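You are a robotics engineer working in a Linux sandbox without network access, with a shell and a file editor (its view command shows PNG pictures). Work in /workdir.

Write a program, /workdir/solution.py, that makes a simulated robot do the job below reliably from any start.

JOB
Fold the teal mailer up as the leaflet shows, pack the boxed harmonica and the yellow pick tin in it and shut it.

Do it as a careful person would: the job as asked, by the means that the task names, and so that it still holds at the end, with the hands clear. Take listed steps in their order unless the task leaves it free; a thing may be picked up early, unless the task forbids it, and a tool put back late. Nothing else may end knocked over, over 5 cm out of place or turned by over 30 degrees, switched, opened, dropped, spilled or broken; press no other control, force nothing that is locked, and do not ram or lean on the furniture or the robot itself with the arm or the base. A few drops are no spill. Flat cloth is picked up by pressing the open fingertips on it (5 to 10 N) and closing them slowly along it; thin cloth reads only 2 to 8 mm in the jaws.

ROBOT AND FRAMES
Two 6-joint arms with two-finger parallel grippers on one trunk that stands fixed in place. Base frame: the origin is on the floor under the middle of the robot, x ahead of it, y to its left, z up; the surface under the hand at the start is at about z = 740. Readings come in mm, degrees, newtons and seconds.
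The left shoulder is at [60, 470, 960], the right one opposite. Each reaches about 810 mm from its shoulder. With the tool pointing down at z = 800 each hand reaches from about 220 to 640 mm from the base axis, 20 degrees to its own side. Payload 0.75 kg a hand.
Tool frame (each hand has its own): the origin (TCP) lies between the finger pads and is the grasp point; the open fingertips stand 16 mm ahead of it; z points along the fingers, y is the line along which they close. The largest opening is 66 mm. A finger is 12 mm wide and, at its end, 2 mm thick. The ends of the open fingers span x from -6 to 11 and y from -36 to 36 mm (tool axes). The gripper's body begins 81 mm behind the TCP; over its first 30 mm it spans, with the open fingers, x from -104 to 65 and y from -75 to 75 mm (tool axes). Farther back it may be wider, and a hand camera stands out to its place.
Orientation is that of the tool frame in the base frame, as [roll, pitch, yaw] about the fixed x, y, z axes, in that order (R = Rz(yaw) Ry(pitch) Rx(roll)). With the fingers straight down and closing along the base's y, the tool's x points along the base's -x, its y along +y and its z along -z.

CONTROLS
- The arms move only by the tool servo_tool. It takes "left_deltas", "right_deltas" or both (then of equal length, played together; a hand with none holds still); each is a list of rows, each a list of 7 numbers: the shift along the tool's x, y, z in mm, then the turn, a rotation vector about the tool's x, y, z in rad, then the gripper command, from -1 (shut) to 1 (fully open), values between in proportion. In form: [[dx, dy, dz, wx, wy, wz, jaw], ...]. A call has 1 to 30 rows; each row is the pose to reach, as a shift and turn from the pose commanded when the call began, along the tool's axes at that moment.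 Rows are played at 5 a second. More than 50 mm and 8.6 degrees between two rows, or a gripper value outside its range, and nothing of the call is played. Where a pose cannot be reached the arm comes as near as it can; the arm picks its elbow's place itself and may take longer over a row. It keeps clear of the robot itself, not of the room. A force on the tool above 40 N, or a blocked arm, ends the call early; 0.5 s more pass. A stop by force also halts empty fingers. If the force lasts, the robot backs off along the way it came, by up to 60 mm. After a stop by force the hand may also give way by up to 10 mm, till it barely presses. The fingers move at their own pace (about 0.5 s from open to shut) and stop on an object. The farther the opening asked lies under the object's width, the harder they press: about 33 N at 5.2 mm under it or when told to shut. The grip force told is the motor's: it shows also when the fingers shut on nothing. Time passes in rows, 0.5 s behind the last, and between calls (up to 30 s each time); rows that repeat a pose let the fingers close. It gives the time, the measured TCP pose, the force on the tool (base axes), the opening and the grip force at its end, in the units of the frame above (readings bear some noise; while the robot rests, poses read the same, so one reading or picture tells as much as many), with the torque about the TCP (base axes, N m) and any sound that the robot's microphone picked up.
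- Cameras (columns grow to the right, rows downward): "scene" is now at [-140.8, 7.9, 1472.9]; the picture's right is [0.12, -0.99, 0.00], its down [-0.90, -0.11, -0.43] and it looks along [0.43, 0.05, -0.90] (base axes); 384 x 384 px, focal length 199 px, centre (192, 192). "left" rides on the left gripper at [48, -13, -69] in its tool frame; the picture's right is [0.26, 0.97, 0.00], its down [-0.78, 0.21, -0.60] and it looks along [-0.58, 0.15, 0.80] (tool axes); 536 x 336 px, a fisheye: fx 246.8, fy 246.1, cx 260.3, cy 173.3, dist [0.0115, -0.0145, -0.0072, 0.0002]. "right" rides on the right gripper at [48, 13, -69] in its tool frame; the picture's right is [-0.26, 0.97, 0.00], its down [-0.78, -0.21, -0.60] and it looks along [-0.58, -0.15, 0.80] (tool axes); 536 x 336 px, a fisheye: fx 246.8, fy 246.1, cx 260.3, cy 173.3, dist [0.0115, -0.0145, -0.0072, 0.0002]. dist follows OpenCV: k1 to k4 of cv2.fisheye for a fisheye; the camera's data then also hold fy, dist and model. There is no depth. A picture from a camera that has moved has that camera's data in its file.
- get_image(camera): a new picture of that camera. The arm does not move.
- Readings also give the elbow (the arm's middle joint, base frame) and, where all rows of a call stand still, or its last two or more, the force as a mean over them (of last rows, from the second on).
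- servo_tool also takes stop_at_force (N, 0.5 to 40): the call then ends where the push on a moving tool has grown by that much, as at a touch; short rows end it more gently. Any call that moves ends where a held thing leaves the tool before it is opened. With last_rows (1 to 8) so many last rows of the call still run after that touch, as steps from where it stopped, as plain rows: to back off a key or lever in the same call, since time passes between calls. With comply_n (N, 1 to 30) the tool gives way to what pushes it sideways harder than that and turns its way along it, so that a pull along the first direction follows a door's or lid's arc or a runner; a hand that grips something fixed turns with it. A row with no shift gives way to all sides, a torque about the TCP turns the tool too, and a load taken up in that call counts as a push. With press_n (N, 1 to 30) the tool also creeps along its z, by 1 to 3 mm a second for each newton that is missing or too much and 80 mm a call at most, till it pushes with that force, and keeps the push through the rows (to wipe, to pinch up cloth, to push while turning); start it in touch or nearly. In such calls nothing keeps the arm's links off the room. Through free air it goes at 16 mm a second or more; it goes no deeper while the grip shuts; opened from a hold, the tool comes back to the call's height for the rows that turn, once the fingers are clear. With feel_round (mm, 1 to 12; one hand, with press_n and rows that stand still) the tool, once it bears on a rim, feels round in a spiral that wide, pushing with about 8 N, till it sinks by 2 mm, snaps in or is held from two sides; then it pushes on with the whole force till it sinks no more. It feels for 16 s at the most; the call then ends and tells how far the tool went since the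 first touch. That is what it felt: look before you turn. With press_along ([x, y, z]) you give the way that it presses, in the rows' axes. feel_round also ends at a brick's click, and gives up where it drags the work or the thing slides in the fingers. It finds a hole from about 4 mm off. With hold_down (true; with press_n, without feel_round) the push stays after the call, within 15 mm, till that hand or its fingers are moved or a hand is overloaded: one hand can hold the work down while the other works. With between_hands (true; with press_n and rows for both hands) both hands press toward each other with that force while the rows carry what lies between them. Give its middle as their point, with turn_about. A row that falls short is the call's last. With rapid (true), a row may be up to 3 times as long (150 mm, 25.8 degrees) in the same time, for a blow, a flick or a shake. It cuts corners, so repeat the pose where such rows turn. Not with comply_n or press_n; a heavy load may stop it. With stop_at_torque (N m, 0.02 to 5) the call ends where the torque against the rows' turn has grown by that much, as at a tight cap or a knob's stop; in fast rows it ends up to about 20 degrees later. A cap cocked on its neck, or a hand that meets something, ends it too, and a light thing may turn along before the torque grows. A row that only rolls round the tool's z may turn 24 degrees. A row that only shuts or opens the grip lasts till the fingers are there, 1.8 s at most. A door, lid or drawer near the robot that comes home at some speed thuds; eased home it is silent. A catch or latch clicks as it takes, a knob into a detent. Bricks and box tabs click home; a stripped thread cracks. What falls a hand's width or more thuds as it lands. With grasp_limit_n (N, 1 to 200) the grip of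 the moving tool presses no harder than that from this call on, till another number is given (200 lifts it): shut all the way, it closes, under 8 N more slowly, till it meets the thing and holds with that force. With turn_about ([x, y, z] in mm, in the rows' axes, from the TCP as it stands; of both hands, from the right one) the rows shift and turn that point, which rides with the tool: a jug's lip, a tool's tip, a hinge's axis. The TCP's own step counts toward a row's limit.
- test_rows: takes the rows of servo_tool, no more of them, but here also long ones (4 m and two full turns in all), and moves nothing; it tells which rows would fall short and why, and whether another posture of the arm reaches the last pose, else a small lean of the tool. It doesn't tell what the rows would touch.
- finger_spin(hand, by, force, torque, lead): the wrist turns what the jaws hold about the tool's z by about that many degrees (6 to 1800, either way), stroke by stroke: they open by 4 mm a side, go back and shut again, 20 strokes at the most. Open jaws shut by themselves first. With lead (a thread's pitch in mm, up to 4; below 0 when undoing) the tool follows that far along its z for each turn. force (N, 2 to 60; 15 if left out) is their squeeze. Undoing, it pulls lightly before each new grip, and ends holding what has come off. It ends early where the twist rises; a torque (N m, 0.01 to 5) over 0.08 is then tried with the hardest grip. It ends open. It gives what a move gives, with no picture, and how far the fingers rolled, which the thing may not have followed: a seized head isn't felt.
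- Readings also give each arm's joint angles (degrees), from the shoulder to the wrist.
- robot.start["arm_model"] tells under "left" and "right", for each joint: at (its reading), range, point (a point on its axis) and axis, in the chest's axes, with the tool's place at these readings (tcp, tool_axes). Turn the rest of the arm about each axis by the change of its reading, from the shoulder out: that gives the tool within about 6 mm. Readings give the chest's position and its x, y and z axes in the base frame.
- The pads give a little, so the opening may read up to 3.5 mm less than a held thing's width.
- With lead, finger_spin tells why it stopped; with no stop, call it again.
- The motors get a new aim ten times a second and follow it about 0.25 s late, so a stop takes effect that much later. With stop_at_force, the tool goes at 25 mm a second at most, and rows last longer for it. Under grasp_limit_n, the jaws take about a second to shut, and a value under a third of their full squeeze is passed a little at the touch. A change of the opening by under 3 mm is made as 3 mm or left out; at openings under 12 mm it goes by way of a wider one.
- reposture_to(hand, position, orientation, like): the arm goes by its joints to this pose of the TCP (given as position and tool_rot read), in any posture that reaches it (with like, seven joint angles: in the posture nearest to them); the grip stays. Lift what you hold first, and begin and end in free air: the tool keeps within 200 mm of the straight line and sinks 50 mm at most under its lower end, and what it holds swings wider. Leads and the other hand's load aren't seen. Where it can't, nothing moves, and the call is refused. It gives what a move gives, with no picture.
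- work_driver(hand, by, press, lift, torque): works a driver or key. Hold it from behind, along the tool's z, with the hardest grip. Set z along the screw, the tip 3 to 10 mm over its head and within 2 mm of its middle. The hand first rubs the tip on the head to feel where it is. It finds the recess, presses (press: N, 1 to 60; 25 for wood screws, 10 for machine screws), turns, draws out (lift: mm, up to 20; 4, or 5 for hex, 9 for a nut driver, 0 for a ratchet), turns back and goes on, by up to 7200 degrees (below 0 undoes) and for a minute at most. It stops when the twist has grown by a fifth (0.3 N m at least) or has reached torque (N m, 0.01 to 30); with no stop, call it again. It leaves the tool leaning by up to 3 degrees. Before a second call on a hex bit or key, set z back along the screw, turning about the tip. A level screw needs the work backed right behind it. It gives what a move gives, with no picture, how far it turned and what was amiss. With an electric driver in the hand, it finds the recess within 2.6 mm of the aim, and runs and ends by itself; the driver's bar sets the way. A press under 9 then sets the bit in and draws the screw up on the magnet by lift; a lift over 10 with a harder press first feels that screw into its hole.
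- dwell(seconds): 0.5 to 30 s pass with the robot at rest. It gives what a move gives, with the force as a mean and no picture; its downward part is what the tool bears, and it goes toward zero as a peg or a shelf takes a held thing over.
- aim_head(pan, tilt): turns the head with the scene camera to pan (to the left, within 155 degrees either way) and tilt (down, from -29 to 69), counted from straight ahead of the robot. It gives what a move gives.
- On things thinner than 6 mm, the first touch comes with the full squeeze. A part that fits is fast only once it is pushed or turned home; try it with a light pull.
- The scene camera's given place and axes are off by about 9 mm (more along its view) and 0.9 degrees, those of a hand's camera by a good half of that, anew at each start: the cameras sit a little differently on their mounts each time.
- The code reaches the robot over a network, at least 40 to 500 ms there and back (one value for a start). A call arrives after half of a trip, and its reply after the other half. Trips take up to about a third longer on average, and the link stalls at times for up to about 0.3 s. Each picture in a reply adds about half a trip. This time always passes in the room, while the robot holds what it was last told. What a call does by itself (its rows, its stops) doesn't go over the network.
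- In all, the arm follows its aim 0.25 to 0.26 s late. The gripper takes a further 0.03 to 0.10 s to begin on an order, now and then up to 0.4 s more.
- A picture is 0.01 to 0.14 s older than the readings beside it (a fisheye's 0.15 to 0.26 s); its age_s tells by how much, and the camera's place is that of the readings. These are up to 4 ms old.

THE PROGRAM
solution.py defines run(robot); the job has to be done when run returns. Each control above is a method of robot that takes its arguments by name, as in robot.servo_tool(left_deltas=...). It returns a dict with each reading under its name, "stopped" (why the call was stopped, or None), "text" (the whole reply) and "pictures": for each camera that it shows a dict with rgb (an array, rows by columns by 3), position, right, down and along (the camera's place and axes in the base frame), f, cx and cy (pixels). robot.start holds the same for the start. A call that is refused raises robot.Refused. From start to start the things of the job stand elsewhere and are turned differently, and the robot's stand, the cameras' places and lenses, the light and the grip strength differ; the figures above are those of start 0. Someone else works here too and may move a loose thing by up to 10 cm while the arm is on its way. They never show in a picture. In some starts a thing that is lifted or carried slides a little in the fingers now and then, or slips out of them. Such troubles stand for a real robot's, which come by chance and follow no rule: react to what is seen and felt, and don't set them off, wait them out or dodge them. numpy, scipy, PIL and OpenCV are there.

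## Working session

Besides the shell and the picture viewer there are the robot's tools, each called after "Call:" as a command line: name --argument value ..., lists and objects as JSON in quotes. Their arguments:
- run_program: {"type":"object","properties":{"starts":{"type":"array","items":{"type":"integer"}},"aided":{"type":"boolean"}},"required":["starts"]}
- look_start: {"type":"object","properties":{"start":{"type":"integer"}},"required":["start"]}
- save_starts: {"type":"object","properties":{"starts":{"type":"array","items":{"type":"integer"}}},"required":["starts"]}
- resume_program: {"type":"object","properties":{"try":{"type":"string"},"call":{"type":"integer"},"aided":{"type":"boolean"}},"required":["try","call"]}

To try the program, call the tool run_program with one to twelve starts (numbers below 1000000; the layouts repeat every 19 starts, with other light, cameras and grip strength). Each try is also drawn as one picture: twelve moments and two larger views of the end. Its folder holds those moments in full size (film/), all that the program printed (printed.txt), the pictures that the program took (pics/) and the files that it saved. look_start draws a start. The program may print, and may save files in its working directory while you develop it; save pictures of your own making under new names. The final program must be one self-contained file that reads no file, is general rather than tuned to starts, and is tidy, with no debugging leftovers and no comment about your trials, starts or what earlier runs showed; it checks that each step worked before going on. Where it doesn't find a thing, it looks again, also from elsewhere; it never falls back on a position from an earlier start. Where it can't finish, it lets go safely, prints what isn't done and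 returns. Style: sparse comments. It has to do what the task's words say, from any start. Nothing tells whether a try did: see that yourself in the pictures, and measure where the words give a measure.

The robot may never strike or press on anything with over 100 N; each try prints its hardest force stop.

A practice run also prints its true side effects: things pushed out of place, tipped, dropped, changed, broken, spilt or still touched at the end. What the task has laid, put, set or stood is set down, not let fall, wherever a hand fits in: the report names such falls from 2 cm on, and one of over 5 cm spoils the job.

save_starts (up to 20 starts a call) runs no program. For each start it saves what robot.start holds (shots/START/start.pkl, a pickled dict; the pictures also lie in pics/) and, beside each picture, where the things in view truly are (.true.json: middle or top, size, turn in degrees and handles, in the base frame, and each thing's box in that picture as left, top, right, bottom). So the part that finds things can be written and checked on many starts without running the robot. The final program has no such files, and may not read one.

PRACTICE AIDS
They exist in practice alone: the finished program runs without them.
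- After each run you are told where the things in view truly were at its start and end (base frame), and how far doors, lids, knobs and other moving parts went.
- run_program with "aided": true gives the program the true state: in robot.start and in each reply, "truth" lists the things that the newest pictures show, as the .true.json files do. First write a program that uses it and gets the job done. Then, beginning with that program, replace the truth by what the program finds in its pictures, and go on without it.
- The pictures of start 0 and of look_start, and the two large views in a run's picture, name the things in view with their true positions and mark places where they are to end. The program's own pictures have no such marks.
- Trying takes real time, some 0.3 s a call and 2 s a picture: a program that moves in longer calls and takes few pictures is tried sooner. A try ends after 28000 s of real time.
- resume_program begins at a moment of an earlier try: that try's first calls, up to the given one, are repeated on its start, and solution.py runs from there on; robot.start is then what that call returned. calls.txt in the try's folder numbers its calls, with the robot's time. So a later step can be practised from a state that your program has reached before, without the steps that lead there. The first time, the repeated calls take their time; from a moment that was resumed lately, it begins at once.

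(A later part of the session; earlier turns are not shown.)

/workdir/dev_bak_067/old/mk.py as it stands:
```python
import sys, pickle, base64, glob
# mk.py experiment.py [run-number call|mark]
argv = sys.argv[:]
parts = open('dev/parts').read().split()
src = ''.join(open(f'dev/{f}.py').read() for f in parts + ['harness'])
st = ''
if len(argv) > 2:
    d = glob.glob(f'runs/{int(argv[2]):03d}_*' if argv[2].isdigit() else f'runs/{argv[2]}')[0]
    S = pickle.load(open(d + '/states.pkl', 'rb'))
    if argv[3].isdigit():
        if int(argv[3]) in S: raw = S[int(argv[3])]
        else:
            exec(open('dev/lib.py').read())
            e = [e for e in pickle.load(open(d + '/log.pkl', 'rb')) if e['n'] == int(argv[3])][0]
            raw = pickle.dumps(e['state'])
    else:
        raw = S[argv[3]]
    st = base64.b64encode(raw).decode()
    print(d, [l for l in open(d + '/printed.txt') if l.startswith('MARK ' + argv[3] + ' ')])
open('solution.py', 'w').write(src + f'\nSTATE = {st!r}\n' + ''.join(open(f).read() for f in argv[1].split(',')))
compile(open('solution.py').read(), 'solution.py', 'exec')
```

```bash
cd /workdir && cat dev/p2.py
```

```text
# The mailer

CARD = 1.5


def mirrored(half):
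    return half + [(x, -y) for x, y in half[::-1]]


def cut_panels():
    """For each panel: its parent, a point of its crease, the way from there into it, and its outline on the blank."""
    panels = {
        'base': (None, None, None, mirrored([(-53.5, 88.3), (53.5, 88.3)])),
        'front': ('base', (-53.5, 0), (-1, 0),
                  mirrored([(-104.5, 3), (-108, 8.5), (-114.6, 10.5), (-114.6, 84.8), (-53.5, 84.8)])),
        'back': ('base', (53.5, 0), (1, 0), mirrored([(53.5, 84.8), (114.6, 84.8)])),
        'lid': ('back', (114.6, 0), (1, 0), mirrored([(114.6, 77), (218.5, 77)])),
        'tuck': ('lid', (218.5, 0), (1, 0),
                 mirrored([(218.5, 72.3), (253, 72.3), (261, 70.8), (267.4, 66.5), (271.8, 60), (273.3, 52)]))}
    ear = [(57, 84.8), (61, 134), (98, 134), (111.5, 110), (113, 84.8)]
    wing = [(118, 77), (120, 87), (124, 96), (131, 106), (140, 114.5), (150, 121.7), (162, 129), (194, 129),
            (211.5, 80), (212, 77)]
    for hand, side in SIDE.items():
        for name, parent, crease, line in (
                ('front ear', 'front', 84.8, [(-x, y) for x, y in ear]),
                ('back ear', 'back', 84.8, ear),
                ('outer', 'base', 88.3, [(-55, 88.3), (-55, 149.2), (55, 149.2), (55, 88.3)]),
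                ('top', hand + ' outer', 149.2, [(-52, 149.2), (-51.5, 156.3), (51.5, 156.3), (52, 149.2)]),
                ('inner', hand + ' top', 156.3, [(-51.5, 156.3), (-48, 216), (48, 216), (51.5, 156.3)]),
                ('wing', 'lid', 77, wing)):
            panels[f'{hand} {name}'] = parent, (0, side * crease), (0, side), [(x, side * y) for x, y in line]
    return panels


PANELS = cut_panels()
NAMES = list(PANELS)


def family(*names):
    return [n for name in names for n in (name, *family(*(child for child in NAMES if PANELS[child][0] == name)))]


def panel_map():
    labels = np.full((500, 500), -1, np.int16)
    for k, name in enumerate(NAMES):
        corners = (np.array(PANELS[name][3])[:, ::-1] + [250, 170]) * 8
        cv2.fillPoly(labels, [corners.round().astype(np.int32)], k, shift=3)
    return labels


PANEL_MAP = panel_map()


def panel_at(P):
    i = np.clip(P[..., :2] + [170.5, 250.5], 0, 499).astype(int)
    return PANEL_MAP[i[..., 0], i[..., 1]]


def card_edges():
    """Points along the panels' outlines: panel, place, tangent and whether the card is cut there."""
    rows = []
    for k, name in enumerate(NAMES):
        line = np.array(PANELS[name][3], float)
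        if cv2.contourArea(line.astype(np.float32), True) < 0:
            line = line[::-1]
        for p, q in zip(line, np.roll(line, -1, 0)):
            n = round(norm(q - p) / 5)
            rows += [[k, *(p + (q - p) * (i + .5) / n), CARD, *(q - p) / norm(q - p), 0] for i in range(n)]
    rows = np.array(rows)
    P, T = rows[:, 1:4], rows[:, 4:]
    return rows[:, 0].astype(int), P, T, panel_at(P + 1.5 * np.cross(T, Z)) < 0


EDGE_PANEL, EDGE_POINT, EDGE_WAY, EDGE_CUT = card_edges()


def turned(G, P):
    return np.einsum('nij,nj->ni', G, P)


class Box:
    """The mailer's place (x, y, yaw) and the angle of each crease."""

    def __init__(self, at, fold=None):
        self.at = np.array(at, float)
        self.fold = dict(fold or dict.fromkeys(NAMES[1:], 0.0))

    def base(self):
        return rot(Z, self.at[2]), np.array([*self.at[:2], TABLE])

    def frames(self, fold=None):
        """Turns and shifts that take each panel from the flat blank to its place in the room."""
        fold, frames = {**self.fold, **(fold or {})}, {'base': self.base()}
        for name in NAMES[1:]:
            parent, crease, way, _ = PANELS[name]
            (G, t), H, p = frames[parent], rot([way[1], -way[0], 0], fold[name]), np.array([*crease, CARD])
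            frames[name] = G @ H, t + G @ (p - H @ p)
        return [np.array(column) for column in zip(*frames.values())]

    def panel(self, name, fold=None):
        return [column[NAMES.index(name)] for column in self.frames(fold)]

    def upright(self, name, **fold):
        """A frame on the panel's crease whose axes are the mailer's while the panel stands upright."""
        G, t = self.panel(name, fold)
        return G @ rot(Y, 90), t + G @ [*PANELS[name][1], CARD]

    def local(self, p):
        G, t = self.base()
        return (p - t) @ G


# Seeing

def project(pic, P):
    """Pixels of points given in the camera's axes."""
    r = norm(P[..., :2]) + 1e-9
    if 'dist' in pic:
        t = np.arctan2(r, P[..., 2])
        scale = t * np.polyval([*pic['dist'][3::-1], 1], np.minimum(t * t, 2.2)) / r
    else:
        scale = 1 / np.maximum(P[..., 2], 1)
    return P[..., :2] * scale[..., None] * [pic['f'], pic.get('fy', pic['f'])] + [pic['cx'], pic['cy']]


def fisheye_rays(pic, uv):
    flat = (uv - [pic['cx'], pic['cy']]) / [pic['f'], pic['fy']]
    t = r = norm(flat) + 1e-9
    for _ in range(8):
        t = r / np.polyval([*pic['dist'][3::-1], 1], np.minimum(t * t, 2.2))
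    return np.c_[flat * (np.sin(t) / r)[:, None], np.cos(t)]


def sample(image, uv):
    return map_coordinates(image, [uv[..., 1], uv[..., 0]], order=1, mode='nearest')


def normals(pic, c, R, P, tangent, out):
    uv = project(pic, (P - c) @ R)
    t, o = (project(pic, (P + .1 * way - c) @ R) - uv for way in (tangent, out))
    n = np.c_[t[:, 1], -t[:, 0]] / (norm(t)[:, None] + 1e-12)
    return uv, n * np.where((n * o).sum(1) < 0, -1, 1)[:, None]


def depth(G, t, c, D):
    """How many of their own lengths the rays D go from c before they meet card."""
    o, d = np.einsum('ki,kij->kj', c - t, G)[:, None], D @ G
    u = (2 * CARD * (o[..., 2] > CARD) - o[..., 2]) / (d[..., 2] + 1e-9)
    return np.where((u > 0) & (panel_at(o + u[..., None] * d) == np.arange(len(G))[:, None]), u, np.inf).min(0)


# Points on the card's edges as a camera sees them; outline: with no card behind them; facing: not seen edge-on.
Edges = namedtuple('Edges', 'panel point uv normal length outline facing')


class View:
    """A picture with its camera's place, how teal it is, and where no hand hides the room."""

    def __init__(self, pic, c, R, hands=()):
        self.pic, self.c, self.R = pic, c, R
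        self.rgb = cv2.GaussianBlur(pic['rgb'].astype(np.float32), (0, 0), .7)
        r, g, b = self.rgb.transpose(2, 0, 1)
        self.chroma, hue = (g + b) / 2 - r, (g - b) / np.maximum(r - b, 1)
        self.teal = self.chroma / (r + g + b + 40)
        self.warm = np.float32((r - b > .06 * (r + g + b + 30)) & (hue < .95))
        self.hue = np.where(self.warm, np.maximum(hue, -.1), .45)
        self.light = cv2.blur(self.rgb.max(2), (3, 3))
        hidden = np.zeros(self.teal.shape, np.uint8)
        for w in hands:
            for part in hand_parts(w.gap) @ w.R.T + w.p:
                P = np.concatenate([part * k + part[:, None] * (1 - k) for k in (.25, .5)]).reshape(-1, 3)
                if ((P - c) @ R[:, 2]).min() > 5:
                    cv2.fillConvexPoly(hidden, cv2.convexHull(self.pixels(P).astype(np.int32)), 1)
        self.known = (1 - cv2.dilate(hidden, np.ones((9, 9)))).astype(np.float32) * (self.light > 14)
        self.known[[0, -1]] = self.known[:, [0, -1]] = 0
        vote = np.clip((self.teal - .08) / .05, -1.0 * (self.light > 35), 1)
        self.vote = cv2.GaussianBlur(vote * self.known, (0, 0), 2)

    def pixels(self, P, slip=np.zeros(6)):
        return project(self.pic, (P - self.c - slip[:3]) @ (rodr(slip[3:] / 200) @ self.R))

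    def expect(self, G, t, slip=np.zeros(6)):
        """The edges that should show if the panels have the turns G and the shifts t."""
        Gk, tk = G[EDGE_PANEL], t[EDGE_PANEL]
        P = EDGE_POINT + np.outer(np.sign(((self.c - tk) * Gk[..., 2]).sum(1) - CARD), CARD * Z)
        D, T = turned(Gk, P) + tk - self.c, turned(Gk, EDGE_WAY)
        out, far = np.cross(T, Gk[..., 2]), norm(D)
        across = np.cross(T, D)
        pixel = across * (np.sign((across * out).sum(1)) * far / self.pic['f'] / (norm(across) + 1e-9))[:, None]
        brown = -(D * out).sum(1) * 2 * CARD * self.pic['f'] / far ** 2 > 1.5
        shown = (depth(G, t, self.c, D - .7 * out) > 1 - 1 / far) & np.isfinite(depth(G, t, self.c, D - 5 * pixel))
        beyond = np.minimum(depth(G, t, self.c, D + .8 * pixel + .7 * out), depth(G, t, self.c, D + 4 * pixel))
        in_sight = (D @ self.R[:, 2] > .4 * far) & (D[:, 0] + self.c[0] > 170)
        k = shown & in_sight & (np.isinf(beyond) | EDGE_CUT & (beyond > 1 + 8 / far * ~brown))
        uv = self.pixels(self.c + D[k], slip)
        n = self.pixels(self.c + D[k] + pixel[k], slip) - uv
        return Edges(EDGE_PANEL[k], P[k], uv, n / norm(n)[:, None], (norm(across) / far ** 2)[k] * 5 * self.pic['f'],
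                     np.isinf(beyond[k]), (abs((D * Gk[..., 2]).sum(1)) > .15 * far)[k])

    def match(self, edges, reach):
        """For each edge point: how far along its normal the picture has an edge, if it has one, and if it must."""
        steps = np.arange(-reach - 4.5, reach + 4.6, .5)
        line = edges.uv[:, None] + edges.normal[:, None] * steps[:, None]
        teal, chroma, light, known = (sample(image, line) for image in (self.teal, self.chroma, self.light, self.known))

        def by(values, shift):
            return values[..., 9 + shift:len(steps) - 9 + shift]
        inside, outside = np.maximum(by(teal, -5), by(teal, -9)), np.minimum(by(teal, 2), by(teal, 4))
        fall, glare = by(chroma, -2) - by(chroma, 2), by(light, 2) - by(light, -2)
        ends = (outside < np.minimum(inside - .07, .1)) * np.maximum(fall / 3, glare / 30)
        shades = ~edges.outline[:, None] * (by(teal, -5) > .1) * abs(fall) / (4 + .2 * abs(by(chroma, 0)))
        strength = np.maximum(ends, shades) * (inside > .08) * (by(known, 0) > .5)
        best = (strength * (1 - .6 * (by(steps, 0) / reach) ** 2)).argmax(1)
        known = known[:, abs(steps + 1.25) < 1.5].min(1) > .5
        found = known & (strength.max(1) > 1)
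        lit = sample(self.light, edges.uv - 3 * edges.normal) > 35
        return by(steps, 0)[best], found, found | known & lit & (edges.facing | ~edges.outline)

    def denies(self, edges):
        """Points of the outline that have no teal inside or only teal outside."""
        line = edges.uv[:, None] + edges.normal[:, None] * np.array([-9, -7, -5, -3, 3, 5, 7])[:, None]
        teal, known = sample(self.teal, line), sample(self.known * (self.light > 30), line) > .5
        bare = (teal[:, :4].max(1) < .04) & known[:, :4].all(1) & edges.facing
        return edges.outline & (bare | (teal[:, 4:].min(1) > .08) & known[:, 4:].all(1))

    def covers(self, G, t):
        """How well the card, so placed, agrees with the teal area."""
        uv = np.mgrid[4:self.teal.shape[1]:8, 4:self.teal.shape[0]:8].reshape(2, -1).T
        return sample(self.vote, uv) @ np.isfinite(depth(G, t, self.c, fisheye_rays(self.pic, uv) @ self.R.T))


def among(panels, names):
    return np.isin(panels, [NAMES.index(name) for name in names])


def slide(box, views, skip, far):
    """Tries the mailer at many places round its own and keeps the one at which its outline fits best."""
    G, t = box.frames()
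    n = min(round(far / 4), 18)
    steps, yaws = np.linspace(-far, far, 2 * n + 1), np.linspace(-.35 * far, .35 * far, 2 * math.ceil(.55 * n) + 1)
    grid = np.stack(np.meshgrid(steps, steps, yaws), -1).reshape(-1, 3)
    score = -.05 * norm(grid)
    for v in views:
        e = v.expect(G, t)
        use = np.flatnonzero(e.outline & ~among(e.panel, skip))[::2 + n // 8]
        Q = (turned(G[e.panel], e.point) + t[e.panel] - t[0])[use]
        uv = v.pixels(Q @ yawed(grid[:, 2]).transpose(0, 2, 1) + t[0] + grid[:, None] * [1, 1, 0])
        score += (sample(v.vote, uv - 5 * e.normal[use]) - sample(v.vote, uv + 5 * e.normal[use])).sum(1)
    box.at = box.at + grid[score.argmax()]


def sweep(box, views, name, skip, angles):
    """Tries a panel at many angles and keeps the one at which edges and teal area fit best."""
    def score(deg):
        total, (G, t) = -.04 * abs(deg - box.fold[name]), box.frames({name: deg})
        for v in views:
            e = v.expect(G, t)
            off, found, told = v.match(e, 4)
            gain = np.where(found, .2 * (1 - abs(off) / 8), -np.where(e.outline, .1, .05) * told)
            total += v.covers(G, t) + (gain * e.length) @ ~among(e.panel, skip)
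        return total
    box.fold[name] = max(angles, key=score)


def refine(box, views, spreads, reaches, skip=()):
    """Fits place, angles and small slips of the cameras to the edges; counts outline points found, sought, denied."""
    x = prior = np.r_[box.at, list(box.fold.values()), np.zeros(6 * len(views))]
    spread = np.r_[15, 15, 10, [spreads.get(name, .7) for name in box.fold], np.ones(6 * len(views))]

    def unpack(x):
        return Box(x[:3], dict(zip(box.fold, x[3:]))), x[3 + len(box.fold):].reshape(-1, 6)

    def moved(x):
        guess, slips = unpack(x)
        G, t = guess.frames()
        return np.concatenate([((v.pixels(turned(G[e.panel], e.point) + t[e.panel], slip) - e.uv) * e.normal).sum(1)
                               for v, slip, e in zip(views, slips, edges)])
    for reach in reaches:
        guess, slips = unpack(x)
        edges = [v.expect(*guess.frames(), slip) for v, slip in zip(views, slips)]
        off, found, told = np.hstack([v.match(e, reach) for v, e in zip(views, edges)])
        panel, outline = np.hstack([(e.panel, e.outline) for e in edges])
        weight = found * ~among(panel, skip) * (.2 + .3 * outline)
        J, step = np.array([moved(x + .1 * e) for e in np.eye(len(x))]).T * 10, 0 * x
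        for _ in range(6):
            Jw = J.T * weight / (1 + ((J @ step - off) * 3 / reach) ** 2)
            step = np.linalg.solve(Jw @ J + np.diag(spread ** -2.), Jw @ off + (prior - x) / spread ** 2)
        x = x + step
    box.at = x[:3]
    box.fold.update({name: deg for name, deg in unpack(x)[0].fold.items() if name in spreads})
    denied = sum(v.denies(v.expect(*box.frames(), slip)).sum() for v, slip in zip(views, unpack(x)[1]))
    return outline @ (found * (abs(J @ step - off) < 1.8)), outline @ told, denied


def fit_box(box, views, loose, changed, far):
    """loose: the range of each crease that is free to move; changed: those whose angle may be anywhere in it."""
    changed = [name for name in NAMES if name in changed]
    if far:
        slide(box, views, family(*changed), far)
        refine(box, views, {}, (9, 6), family(*changed))
    for i, name in enumerate(changed):
        sweep(box, views, name, family(*changed[i + 1:]), np.arange(*loose[name], 3.))
    return refine(box, views, {name: 10 if name in changed else 3 for name in loose}, (6, 4, 3))


def best_fit(b, views, changed, far):
    """Searches ever more widely until a fit is clearly right, or else takes the best one if it is fair."""
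    fits = []
    for names, far in ((changed, far), (changed, 48), (b.loose, 48), (changed, 125), (b.loose, 125)):
        box = Box(b.box.at, b.box.fold)
        found, sought, denied = fit_box(box, views, b.loose, names, far)
        seen(b, box, views, names, far, found, sought, denied)  #D
        if found > max(50, .86 * sought):
            return box
        fair = found > max(25, .5 * sought, 3.3 * denied)
        fits.append((found - denied - .3 * (sought - found) - 15 * bool(fits), fair, box))
    _, fair, box = max(fits, key=lambda fit: fit[0])
    check(fair, 'the mailer does not look as it should')
    return box


def see(b, arms, *changed, far=16):
    """Brings the mailer's place and the angles of its loose panels up to date."""
    views = [b.view(a) for a in arms]
    b.box = best_fit(b, views, changed, far)
    return views


def oblong(length, width):
    half = [(x, width / 2, 0, 1) for x in np.linspace(-.42, .42, 7) * length]
    half += [(length / 2, y, 1, 0) for y in np.linspace(-.3, .3, 4) * width]
    return np.r_[half, -np.array(half)]


def disc(radius):
    return np.array([[radius * cos(t), radius * sin(t), cos(t), sin(t)] for t in range(0, 360, 18)])


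# rim: points with their normals; tint: how hue and brightness tell the thing from the wood round it.
Thing = namedtuple('Thing', 'name rim height width yaws tint')
HARMONICA = Thing('harmonica', oblong(108, 34), 21, 34, range(0, 180, 15), (-4, 0))
TIN = Thing('pick tin', disc(25), 16, 50, [0], (8, 2))


def locate(thing, view, low, high, floor=TABLE):
    """Where between the corners low and high the thing's outline stands out best: a score and (x, y, yaw)."""
    like = thing.tint[0] * view.hue + thing.tint[1] * np.log(view.rgb[..., 0] + 20)

    def best(xs, ys, yaws, inset, sharpness):
        grid = np.stack(np.meshgrid(xs, ys, yaws), -1).reshape(-1, 3)
        turn = yawed(grid[:, 2]).transpose(0, 2, 1)[:, :2]
        P, n = thing.rim[:, :2] @ turn + grid[:, None] * [1, 1, 0], thing.rim[:, 2:] @ turn
        P[..., 2] = floor + thing.height * (((view.c - P) * n).sum(2) < 0)
        inner, outer = view.pixels(P - inset * n), view.pixels(P + inset * n)
        known = sample(view.known, inner) * sample(view.known, outer)
        rise = np.clip(sample(like, inner) - sample(like, outer), -1, 1) * sample(view.warm, inner)
        weight = np.maximum(known.sum(1), .8 * len(thing.rim))
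        mean = (known * rise).sum(1) / weight
        score = mean - .5 * np.sqrt((known * (rise - mean[:, None]) ** 2).sum(1) / weight)
        return score.max(), np.average(grid, 0, np.exp((score - score.max()) * sharpness))
    at = best(np.arange(low[0], high[0], 6), np.arange(low[1], high[1], 6), thing.yaws, 7, 1e4)[1]
    for step, inset in ((1.5, 3.5), (.7, 2.5)):
        at = best(*(at[:, None] + np.outer([1, 1, 1.6], np.arange(-5, 6) * step)), inset, 100)[1]
    return best(*at[:, None], 5, 1)[0], at


# Measuring the arms against the flat blank

# Stretches of the blank's left half whose edges stand clear.
OUTLINE = [[(-114.7, 12), (-114.7, 84)], [(-113, 87), (-111.5, 110), (-98, 134), (-61, 134)], [(-55, 137), (-55, 148)],
           [(-51.5, 152), (-48, 216), (-38, 216)], [(-18, 216), (18, 216)], [(38, 216), (48, 216), (51.5, 152)],
           [(55, 148), (55, 137)], [(61, 134), (98, 134), (111.5, 110), (112.5, 94)],
           [(124, 96), (131, 106), (140, 114.5), (150, 121.7), (162, 129), (194, 129), (211.5, 80)],
           [(222, 72.3), (253, 72.3), (261, 70.8), (267.4, 66.5), (271.8, 60), (273.3, 52), (273.3, 0)]]
# Where each hand looks from: place over the table, slant of the fingers and spin.
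OUTLOOKS = [((-40, 170, 190), (0, 0), -50), ((10, 110, 110), (.1, -.25), -130), ((20, 30, 120), (.3, -.7), -170),
            ((0, 40, 130), (.2, -.6), 0), ((-60, 60, 110), (-.35, -.35), 10), ((60, 170, 100), (-.2, .15), -70),
            ((-30, -10, 110), (0, -.4), -90)]


def finger_edges():
    """Points on the outlines of the open fingers, with tangents and outward ways."""
    rows = []
    for s in (1, -1):
        rows += [([-1.23 - .365 * k, s * (33 + .102 * k), 15.7 - k], [-.365, s * .102, -1], -X)
                 for k in np.linspace(2, 50, 17)]
        rows += [([8.5 + .204 * k, s * (35.25 + .426 * k), 15.7 - k], [.204, s * .426, -1], X)
                 for k in np.linspace(2, 30, 15)]
        rows += [([k, s * 33, 15.7], X, Z) for k in np.linspace(.7, 6.6, 8)]
    return np.array(rows).transpose(1, 0, 2)


def fit_mount(a, pics):
    """Where the camera sits on the hand, from the fingers' outlines."""
    (c, R), pic, (P, T, O) = nominal_mount(a.side), pics[0], finger_edges()
    rgb = np.array([cv2.GaussianBlur(p['rgb'].astype(np.float32), (0, 0), .7) for p in pics])
    light, colour = rgb.max(3).mean(0), np.ptp(rgb, axis=3).mean(0)
    coarse, fine = np.log(colour + 20), .5 * light + colour
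    n = normals(pic, c, R, P, T, O)[1][::2]
    grid = np.mgrid[-14:15, -14:15, -14:15].reshape(3, -1).T
    uv = project(pic, (P[::2] - c - grid[:, None]) @ R)
    score = np.clip(sample(coarse, uv + 2.5 * n) - sample(coarse, uv - 2.5 * n), -.3, .5).mean(1)
    x = np.r_[grid[score.argmax()], 0., 0, 0]

    def mount(x):
        return c + x[:3], rodr(x[3:] / 400) @ R

    def misses(x):
        c, R = mount(x)
        return np.r_[((project(pic, (P - c) @ R) - edge) * n).sum(1) * found, x * [.05, .05, .05, .2, .2, .2]]
    for reach in (6, 3, 2):
        uv, n = normals(pic, *mount(x), P, T, O)
        steps = np.arange(-reach - 1, reach + 1.01, .2)
        values = sample(fine, uv[:, None] + n[:, None] * steps[:, None])
        rise = values[:, 10:] - values[:, :-10]
        k = rise.argmax(1)
        found, edge = (rise.max(1) > 12) & (k > 0) & (k < rise.shape[1] - 1), uv + n * steps[5:-5][k][:, None]
        x = least_squares(misses, x, loss='cauchy', f_scale=.5).x
    note('mount', a.name, np.mean(found & (abs(misses(x)[:len(P)]) < 1)).round(2), x[:3].round(1))  #D
    return mount(x)


def match_blank(view, yaws, cell=4):
    """The place (x, y, yaw) at which the flat blank covers most teal and least wood."""
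    xs, ys = np.arange(-100, 860, cell), np.arange(-480, 480, cell)
    P = np.stack([*np.meshgrid(xs, ys, indexing='ij'), np.full((len(xs), len(ys)), TABLE + 2)], -1)
    ahead = (P - view.c) @ view.R[:, 2] > .3 * norm(P - view.c)
    teal = sample(view.teal * view.known, view.pixels(P)) * ahead
    votes = (1.0 * (teal > .06) - (teal < -.06)).astype(np.float32)
    shape, n, tries = np.array(mirrored(sum(OUTLINE, []))), 310 // cell, []
    for yaw in yaws:
        mask = np.zeros((2 * n + 1, 2 * n + 1), np.uint8)
        corners = (shape @ rot(Z, yaw)[:2, :2].T / cell + n)[:, ::-1] * 16
        cv2.fillPoly(mask, [corners.round().astype(np.int32)], 1, shift=4)
        kernel = (2.0 * mask - cv2.dilate(mask, np.ones((17, 17)))).astype(np.float32)
        score = cv2.filter2D(votes, -1, kernel, borderType=cv2.BORDER_CONSTANT) / abs(kernel).sum()
        i, j = np.unravel_index(score.argmax(), score.shape)
        tries.append((score[i, j], xs[i], ys[j], yaw))
    return np.array(max(tries)[1:], float)


def blank_outline():
    rows = []
    for line in map(np.array, OUTLINE):
        for p, q in zip(line, line[1:]):
            n, (tx, ty) = max(1, int(norm(q - p) / 4)), (q - p) / norm(q - p)
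            for x, y in p + np.outer((np.arange(n) + .5) / n, q - p):
                rows += [([x, y, 2 * CARD], [tx, ty, 0]), ([x, -y, 2 * CARD], [-tx, ty, 0])]
    P, T = np.array(rows).transpose(1, 0, 2)
    return P, T, np.cross(Z, T)


def trace_blank(view, box):
    """Points of the blank's outline with the pixels and normals at which the picture shows them."""
    (G, t), (P, T, O) = box.base(), blank_outline()
    c, R = (view.c - t) @ G, G.T @ view.R

    def misses(x):
        return ((project(view.pic, (Q[found] - c - x[:3]) @ (rodr(x[3:] / 300) @ R)) - edge[found]) * n[found]).sum(1)
    for reach in (30, 20, 12, 8, 5, 4, 3):
        Q = P - np.outer(((c - P) * O).sum(1) > 0, CARD * Z)
        uv, n = normals(view.pic, c, R, Q, T, O)
        steps = np.arange(-reach - 3, reach + 3.01, .25)
        teal = sample(view.teal * view.known, uv[:, None] + n[:, None] * steps[:, None])
        drop = (teal[:, 8:-16] - teal[:, 16:-8]) * ((teal[:, :-24] > .05) & (teal[:, 24:] < -.05))
        found, edge = drop.max(1) > .04, uv + n * steps[12:-12][drop.argmax(1)][:, None]
        if found.sum() < 20:
            return [], [], []
        x = least_squares(lambda x: np.r_[misses(x), .1 * x], np.zeros(6), loss='soft_l1',
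                          f_scale=max(reach / 8, .5)).x
        good = abs(misses(x)) < 1.2
        c, R = c + x[:3], rodr(x[3:] / 300) @ R
    return Q[found][good], edge[found][good], n[found][good]


def outlook(a, near, place, slant, spin):
    way = np.array([slant[0], a.side * slant[1], -1])
    tilt = rot(np.cross(-Z, way), math.degrees(math.atan(norm(slant)))) if any(slant) else np.eye(3)
    p = np.array([np.clip(near[0] + 30, 340, 370), .5 * near[1], TABLE]) + np.multiply(place, [1, a.side, 1])
    poses = [Pose(p + a.side * out * Y, tilt @ tool(a.side * spin)) for out in range(0, 200, 5)]
    return next((w for w in poses if a.joints(w) is not None), poses[0])


def calibrate(b):
    """Finds the blank, and from each hand's pictures of it the offsets of that arm's joints."""
    b.first_view = b.view()
    near, traces = match_blank(b.first_view, range(-180, 180, 3)), []
    for a in b.arms:
        o, pics = b.other(a), []
        b.swing({o: Pose(np.array([350, o.side * 320, 980.]), tool(-o.side * 50))}, hold=0)
        for spot in OUTLOOKS:
            b.swing({a: outlook(a, near, *spot)}, hold=2)
            pics.append(b.picture(a))
        a.mount = fit_mount(a, pics)
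        for pic in pics:
            view = View(pic, *a.camera(pic['q']))
            Q, uv, n = trace_blank(view, Box(match_blank(view, near[2] + np.arange(-12, 13, 3))))
            if len(Q) > 80:
                traces.append((a, pic, Q, uv, n))
    if min(sum(trace[0] is a for trace in traces) for a in b.arms) < 4:
        raise Trouble('the hands do not see enough of the blank')

    def misses(x):
        (G, t), parts = Box(x[:3]).base(), [.5 * x[3:]]
        for a, own in zip(b.arms, x[3:].reshape(2, 9)):
            a.offsets, a.shift = own[:6], own[6:]
        for a, pic, Q, uv, n in traces:
            c, R = a.camera(pic['q'])
            parts.append(((project(pic, (Q @ G.T + t - c) @ R) - uv) * n).sum(1))
        return parts
    x = np.r_[near, np.zeros(18)]
    for loss in ('linear', 'soft_l1'):
        x = least_squares(lambda x: np.concatenate(misses(x)), x, loss=loss).x
    worst = max(np.median(abs(part)) for part in misses(x)[1:])
    note('cal', len(traces), round(worst, 2), near, x.round(1))  #D
    # A blank that was moved between the pictures leaves misses or offsets that no arm has.
    sound = worst < 1.5 and abs(x[3:].reshape(2, 9)[:, 6:]).max() < 15
    misses(x * sound)
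    for a in b.arms:
        a.goal = a.pose(a.aim)
    if not sound:
        raise Trouble('the pictures of the blank disagree')
    b.box = Box(x[:3])
```

```bash
cd /workdir && sed -n 345,422p dev/p3.py; cat dev/mk.py; cat dev/lib.py; ls dev; sed -n '515,540p' runs/077_start50/calls.txt
```

```text
def over_side(b, a, z, gap=SHUT, force=0):
    return at(b, a, (-5, 83.5, z), lean(12, -14, -180), gap, push=-force * Z)


def roll_side(b, a):
    """Rolls the inner wall over the ears, squeezes it against the outer one and drags its tabs home."""
    def jaws(y, z, out, gap):
        return at(b, a, (-5, y, z), lean(out, np.interp(out, [0, 30], [-14, -22]), -180), gap, 1)

    def pinch(gap, z, up=0):
        return at(b, a, (-5, 84.8, z), lean(0, -14, -180), gap, push=up * Z)
    walls, clicks = family(a.name + ' outer'), b.clicks
    if sum(b.box.fold[name] for name in walls[1:]) < 45:
        way_in = (185, 115, 30, 50), (175, 72, 30, 50), (124, 90, 28, 50), (98, 91, 26, 50), (76, 82, 25, 52), \
            (65, 73, 25, 49)
    else:
        way_in = (125, 130, 45, OPEN), (106, 86, 45, OPEN), (73, 87, 45, OPEN), (46, 92, 45, OPEN)
    b.swing({a: jaws(*way_in[0])}, hold=0)
    b.reach(a, jaws(*way_in[1]))
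    # This is how the walls spring back if the tabs do not take.
    b.box.fold.update(zip(walls, (54, 45, 50)))
    b.go(a, *[jaws(*k) for k in (*way_in[2:], (56, 67, 25, 44), (51, 60, 22, 43), (50, 49, 14, 42), (52, 37, 6, 39),
                                 (58, 26, 0, 33))], step=5)
    b.go(b.holder, b.anchor.but(push=-5 * Z))
    for k in ((22, 29), (14, 30, 2)):
        b.go(a, pinch(*k), hold=3)
    for force in (18, 22, 26, 28, 28, 28):
        b.go(a, pinch(SHUT, 31, 3), hold=7, grasp_limit_n=200)
        b.go(a, pinch(SHUT, 31, -force), hold=5, grasp_limit_n=7)
        if b.clicks - clicks > 1:
            b.box.fold.update(dict.fromkeys(walls, 90))
            break
    b.go(a, pinch(SHUT, 25), pinch(24, 25), hold=2, grasp_limit_n=200)
    b.go(a, over_side(b, a, 80, 24), step=12, hold=1)
    check(b.clicks - clicks > 1, 'the tabs do not click')


def press_top(b, a):
    b.swing({a: over_side(b, a, 80)}, hold=0)
    b.go(a, over_side(b, a, 74), hold=3)
    b.settle(a)
    b.go(a, over_side(b, a, 65), over_side(b, a, 65, force=16), step=3, hold=2)
    b.go(a, over_side(b, a, 66), over_side(b, a, 80), over_side(b, a, 95).moved(30 * a.side * b.box.base()[0][:, 1]))


def lock_side(b, a):
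    take(b, b.other(a), 'front', (392, 4 - 42 * a.side, 18 * a.side))
    outer = a.name + ' outer'
    b.loose.update(dict.fromkeys(family(outer), (0, 97)))
    if b.box.fold[outer] < 35:
        inspect(b, a, ASIDE, 'back')
        raise_side(b, a)
    if b.box.fold[outer] < 80:
        inspect(b, a, ASIDE, outer, 'back')
        check(b.box.fold[outer] > 35, 'the side wall does not stay up')
        # A back wall that leans out lifts its ear into the way of the wall top.
        for least, to in ((85, 94), (82, 100)):
            if b.box.fold['back'] < least:
                right_back(b, a, to)
                inspect(b, a, ASIDE, 'back')
        roll_side(b, a)
    press_top(b, a)
    for name in (*family(outer), a.name + ' front ear', a.name + ' back ear'):
        b.loose.pop(name, None)
        b.box.fold[name] = 90
    b.loose.update(front=(84, 96), back=(81, 96))
    b.box.fold['back'] = 89
    inspect(b, a, ASIDE)


# The lid's flaps

def fold_tuck(b):
    """Bends the tuck flap, and with it the lid backward, which makes room for packing."""
    a = b.left

# mk.py [-r run step | -c run call] [-l last] [-e extra.py] | final
import sys, pickle, base64, glob
argv = sys.argv[1:]
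src = ''.join(open(f'dev/{f}.py').read() for f in open('dev/parts').read().split())
if argv == ['final']:
    src = ''.join(l for l in src.splitlines(True) if not l.rstrip().endswith('#D'))
else:
    src += open('dev/harness.py').read(); raw = b''
    def opt(k, n=1): return argv[argv.index(k) + 1:argv.index(k) + 1 + n] if k in argv else None
    if opt('-r') or opt('-c'):
        exec(open('dev/lib.py').read())
        r, k = opt('-r', 2) or opt('-c', 2); d = rundir(r); S = pickle.load(open(d + '/states.pkl', 'rb'))
        if opt('-r'): n, raw = S[int(k)]
        else:
            n = int(k); e = [e for e in load(r) if e['n'] == n and 'state' in e][0]
            raw = pickle.dumps(dict(e['state'], first_view=pickle.loads(S[max(S)][1])['first_view']))
        print('resume', d, 'call', n)
    src += f'\nSTATE = {base64.b64encode(raw).decode()!r}\n'
    if opt('-l'): src += f'LAST = {opt("-l")[0]}\n'
    if opt('-e'): src += open(opt('-e')[0]).read()
compile(src, 'solution.py', 'exec'); open('solution.py', 'w').write(src)
import glob
exec(compile(''.join(open(f'dev/{f}.py').read() for f in open('dev/parts').read().split() + ['harness']), 'src', 'exec'))
def rundir(r): return sorted(glob.glob(f'runs/{int(r):03d}_*' if str(r).isdigit() else f'runs/{r}*'))[0]
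def load(r): return pickle.load(open(rundir(r) + '/log.pkl', 'rb'))
def sees(r): return [e for e in load(r) if e['name'] == 'see' and e['first']]
def views_of(e): return [View(*v, e['hands']) for v in e['views']]
def overlay(v, box, tag=''):
    im = v.pic['rgb'][..., ::-1].copy(); im[v.known < .5] = im[v.known < .5] * .6 + [40, 0, 40]
    e = v.expect(*box.frames()); off, found, known = v.match(e, 3)
    for p, f, kn, o in zip(e.uv, found, known, e.outline): cv2.circle(im, tuple(np.round(p).astype(int).tolist()), 1, ((0, 255, 0) if o else (0, 255, 255)) if f else ((0, 0, 255) if o else (255, 0, 255)) if kn else (200, 200, 200), -1)
    cv2.putText(im, tag, (5, 15), 0, .5, (255, 255, 255)); return im
def sheet(ims, out='v/a.png', cols=2):
    while len(ims) % cols: ims.append(0 * ims[0])
    cv2.imwrite(out, np.vstack([np.hstack(ims[i:i + cols]) for i in range(0, len(ims), cols)]))
exec(open('dev/geo.py').read())
dry.py
final_v1.py
final_v2.py
geo.py
harness.py
lib.py
mk.py
mont.py
old
opt.py
ov.py
p1.py
p2.py
p3.py
parts
pv.py
tacc.py
tb.py
tcal.py
tp.py
tr.sh
tsee.py
x_pry.py
x_sweep.py
x_var.py
515 1181.1 s servo_tool
516 1182.1 s servo_tool
517 1183.1 s servo_tool
518 1184.1 s servo_tool
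519 1185.5 s servo_tool
520 1186.6 s servo_tool
521 1187.6 s servo_tool
522 1188.8 s servo_tool
523 1189.8 s servo_tool
524 1193.0 s servo_tool
525 1199.7 s servo_tool
526 1201.1 s servo_tool
527 1201.5 s get_image
528 1202.0 s get_image
529 1205.6 s servo_tool
530 1205.9 s get_image
531 1206.4 s get_image
532 1208.8 s servo_tool
533 1209.1 s get_image
534 1209.6 s get_image
535 1215.0 s servo_tool
536 1215.3 s get_image
537 1217.0 s servo_tool
538 1218.0 s servo_tool
539 1219.0 s servo_tool
540 1220.0 s servo_tool
```

```bash
cd /workdir && grep -n get_image runs/077_start50/calls.txt | awk '{print $1,$2}' | tail -50 | tr '\n' ';'; echo; python3 - <<'E'
import cv2,numpy as np,glob
d='runs/077_start50/pics/'
fs=sorted(glob.glob(d+'*.png'))
print([f.split('/')[-1] for f in fs[-60:]])
def sheet(ns,out):
    ims=[]
    for n in ns:
        f=glob.glob(d+f'{n}_*.png')[0]; im=cv2.imread(f); cv2.putText(im,f.split('/')[-1],(5,15),0,.5,(255,255,255)); ims.append(im)
    while len(ims)%3: ims.append(0*ims[0])
    cv2.imwrite(out,np.vstack([np.hstack(ims[i:i+3]) for i in range(0,len(ims),3)]))
sheet([544,545,548,549,558,585,586,588,589],'v/a.png')
E
cat dev/harness.py
```

```text
421:421 1001.5;432:432 1023.4;433:433 1023.9;435:435 1028.5;438:438 1033.3;447:447 1047.7;461:461 1082.0;462:462 1082.4;465:465 1090.2;468:468 1096.1;478:478 1109.4;487:487 1128.3;488:488 1128.8;491:491 1136.5;492:492 1137.0;500:500 1153.9;527:527 1201.5;528:528 1202.0;530:530 1205.9;531:531 1206.4;533:533 1209.1;534:534 1209.6;536:536 1215.3;559:559 1247.0;560:560 1247.5;562:562 1251.4;563:563 1251.9;565:565 1254.5;566:566 1255.0;568:568 1260.8;591:591 1292.8;592:592 1293.3;594:594 1297.3;595:595 1297.8;597:597 1300.5;598:598 1301.0;600:600 1307.3;623:623 1339.4;624:624 1339.9;626:626 1343.9;627:627 1344.4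;629:629 1347.1;630:630 1347.6;632:632 1353.7;650:650 1379.0;651:651 1379.5;653:653 1383.3;654:654 1383.8;656:656 1386.5;657:657 1387.0;
['385_left.png', '399_left.png', '407_left.png', '418_left.png', '427_left.png', '432_left.png', '433_right.png', '435_left.png', '451_right.png', '464_right.png', '476_right.png', '487_left.png', '488_right.png', '490_left.png', '493_left.png', '503_right.png', '517_left.png', '518_right.png', '522_right.png', '525_right.png', '535_left.png', '544_right.png', '545_left.png', '548_left.png', '549_right.png', '558_left.png', '585_left.png', '586_right.png', '588_left.png', '589_right.png', '592_left.png', '593_right.png', '595_left.png', '618_left.png', '619_right.png', '621_left.png', '622_right.png', '624_left.png', '625_right.png', '627_left.png', '651_left.png', '652_right.png', '654_left.png', '655_right.png', '657_left.png', '658_right.png', '660_left.png', '683_left.png', '684_right.png', '687_left.png', '688_right.png', '690_left.png', '691_right.png', '693_left.png', '711_left.png', '712_right.png', '714_left.png', '715_right.png', '717_left.png', '718_right.png']

import base64, copy, pickle, sys, types, io, time, traceback
np.set_printoptions(suppress=True, linewidth=220, precision=1)
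LOG, TRACE, STATES, SHOWN = [], [], {}, {}
SHORT = {'front wall': 'F', 'back wall': 'B', 'lid': 'lid', 'tuck flap': 'tuck'}
LONG = {'F': 'front', 'B': 'back', 'lid': 'lid', 'tuck': 'tuck'}
for _s in SIDE:
    for _n, _m, _k in (('front ear', 'front ear', 'fe'), ('back ear', 'back ear', 'be'), ('outer wall', 'outer', 'o'), ('wall top', 'top', 't'), ('inner wall', 'inner', 'i'), ('lid wing', 'wing', 'w')):
        SHORT[f'{_s} {_n}'] = _s[0].upper() + _k; LONG[_s[0].upper() + _k] = f'{_s} {_m}'
SN = {v: k for k, v in LONG.items()}
def truth(r):
    T = {}
    for t in r.get('truth') or []:
        n = t['name'].replace('teal mailer ', '')
        if n in SHORT: T[SHORT[n]] = t['now']
        elif n == 'teal mailer': T['box'] = (*t['centre'][:2], t['yaw'] + 90, t['centre'][2] - 741, t['tilt'])
        elif n == 'shirt basket': T['BASKET'] = (*t['centre'][:2], t['yaw'])
        elif n[:6] in ('boxed ', 'yellow'): T['harm' if n[0] == 'b' else 'tin'] = (*t['centre'], t['yaw'], t.get('tilt', 0))
    return T
def fmt(v, sep=','): return sep.join(str(int(x)) for x in np.round(np.atleast_1d(v)))
def note(*a): TRACE.append('   # ' + ' '.join(map(str, a)))
def seen(b, box, views, names, far, found, sought, denied):
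    T = getattr(b, 'T', {})
    note('see', len(views), f'far{far} {found:.0f}/{sought:.0f}-{denied}', fmt(box.at), 'jump', fmt(box.at - b.box.at), ('err ' + fmt(box.at - T['box'][:3])) if 'box' in T else '',
         *[f'{"*" * (k in names)}{SN[k]}={box.fold[k]:.0f}' + (f'({T[SN[k]]:.0f})' if SN[k] in T else '') for k in b.loose if k in names or abs(box.fold[k] - T.get(SN[k], box.fold[k])) > 3])
    LOG.append(dict(n=b.n, name='see', prior=copy.deepcopy(b.box), box=copy.deepcopy(box), loose=dict(b.loose), names=list(names), first=not (LOG[-1]['name'] == 'see'), far=far, found=found, sought=sought, T=dict(T),
                    views=[(v.pic, v.c, v.R) for v in views] if LOG[-1]['name'] != 'see' else None, hands=[a.pose() for a in b.arms]))
def state(b): return {k: v for k, v in b.__dict__.items() if k != 'robot'}
_plain_call = Bot.call
def _call(s, name, **kw):
    s.n = getattr(s, 'n', 0) + 1
    s.flush()
    r = _plain_call(s, name, **kw)
    f = sys._getframe(1)
    while f.f_code.co_name in ('play', 'swing', 'follow', 'go', 'reach', 'picture', 'view', 'both', '<listcomp>', 'look_from', 'see', 'inspect'): f = f.f_back
    s.T = {**getattr(s, 'T', {}), **truth(r)}
    LOG.append(dict(n=s.n, name=name, kw=kw, r=r, state=copy.deepcopy({k: v for k, v in state(s).items() if k != 'first_view'})))
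    T = {k: v for k, v in s.T.items() if np.abs(np.subtract(v, SHOWN.get(k, 0))).max() > .9}
    SHOWN.update(T)
    line = f'{s.n} {f.f_code.co_name}:{f.f_lineno}'
    if name == 'get_image': line += ' pic ' + kw['camera']
    else:
        for a in s.arms:
            if a.name + '_deltas' in kw:
                a.read(r); G, t = s.box.base() if s.box else (np.eye(3), 0 * Z)
                line += f' {a.name[0]}{len(kw[a.name + "_deltas"])}:{fmt((a.pose().p - t) @ G)}' + (f' e{fmt(a.error() @ G)}' if len(kw[a.name + '_deltas']) < 30 else '') + f' w{a.width:.1f}'
    extra = [l for l in r['text'].split('\n') if not l.startswith(('time_s', 'left_', 'right_', 'chest', 'head', 'left joints', 'right joints', 'taken'))]
    TRACE.append(line + ''.join(f' {k}={fmt(v, "/")}' for k, v in sorted(T.items())) + (f' TEXT {extra}' if extra else ''))
    return r
def _flush(s):
    if TRACE and __name__ != '__main__': open('trace.txt', 'a').write('\n'.join(TRACE) + '\n'); TRACE.clear()
Bot.call, Bot.flush = _call, _flush
_m = types.ModuleType('devmod'); sys.modules['devmod'] = _m
for _n in ('Arm', 'Box', 'Pose', 'View', 'Thing'): globals()[_n].__module__ = 'devmod'; setattr(_m, _n, globals()[_n])
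def resume(robot):
    b = Bot.__new__(Bot)
    b.__dict__.update(pickle.loads(base64.b64decode(STATE)))
    b.robot = robot
    if b.first_view: v = b.first_view; b.first_view = View(v.pic, v.c, v.R); b.first_view.known = v.known
    if 'left_position' in robot.start:
        for a in b.arms: a.read(robot.start)
    return b
_plain_retreat = retreat
def retreat(b):
    note('TROUBLE', sys.exc_info()[1]); print(' at call', b.n); _plain_retreat(b)
LAST = 99
def main(b):
    steps = plan(b)
    for b.step in range(getattr(b, 'step', 0), min(len(steps), LAST + 1)):
        STATES[b.step] = getattr(b, 'n', 0), pickle.dumps(state(b))
        TRACE.append(f'== {b.step} {steps[b.step][0]} (after call {STATES[b.step][0]})')
        if not attempt(b, *steps[b.step]): print('GAVE UP', b.step); return
    print('END')
def run(robot):
    b = resume(robot) if STATE else Bot(robot)
    try: main(b)
    except Exception: print(traceback.format_exc()[-700:])
    finally:
        b.flush(); pickle.dump(LOG, open('log.pkl', 'wb')); pickle.dump(STATES, open('states.pkl', 'wb'))
```

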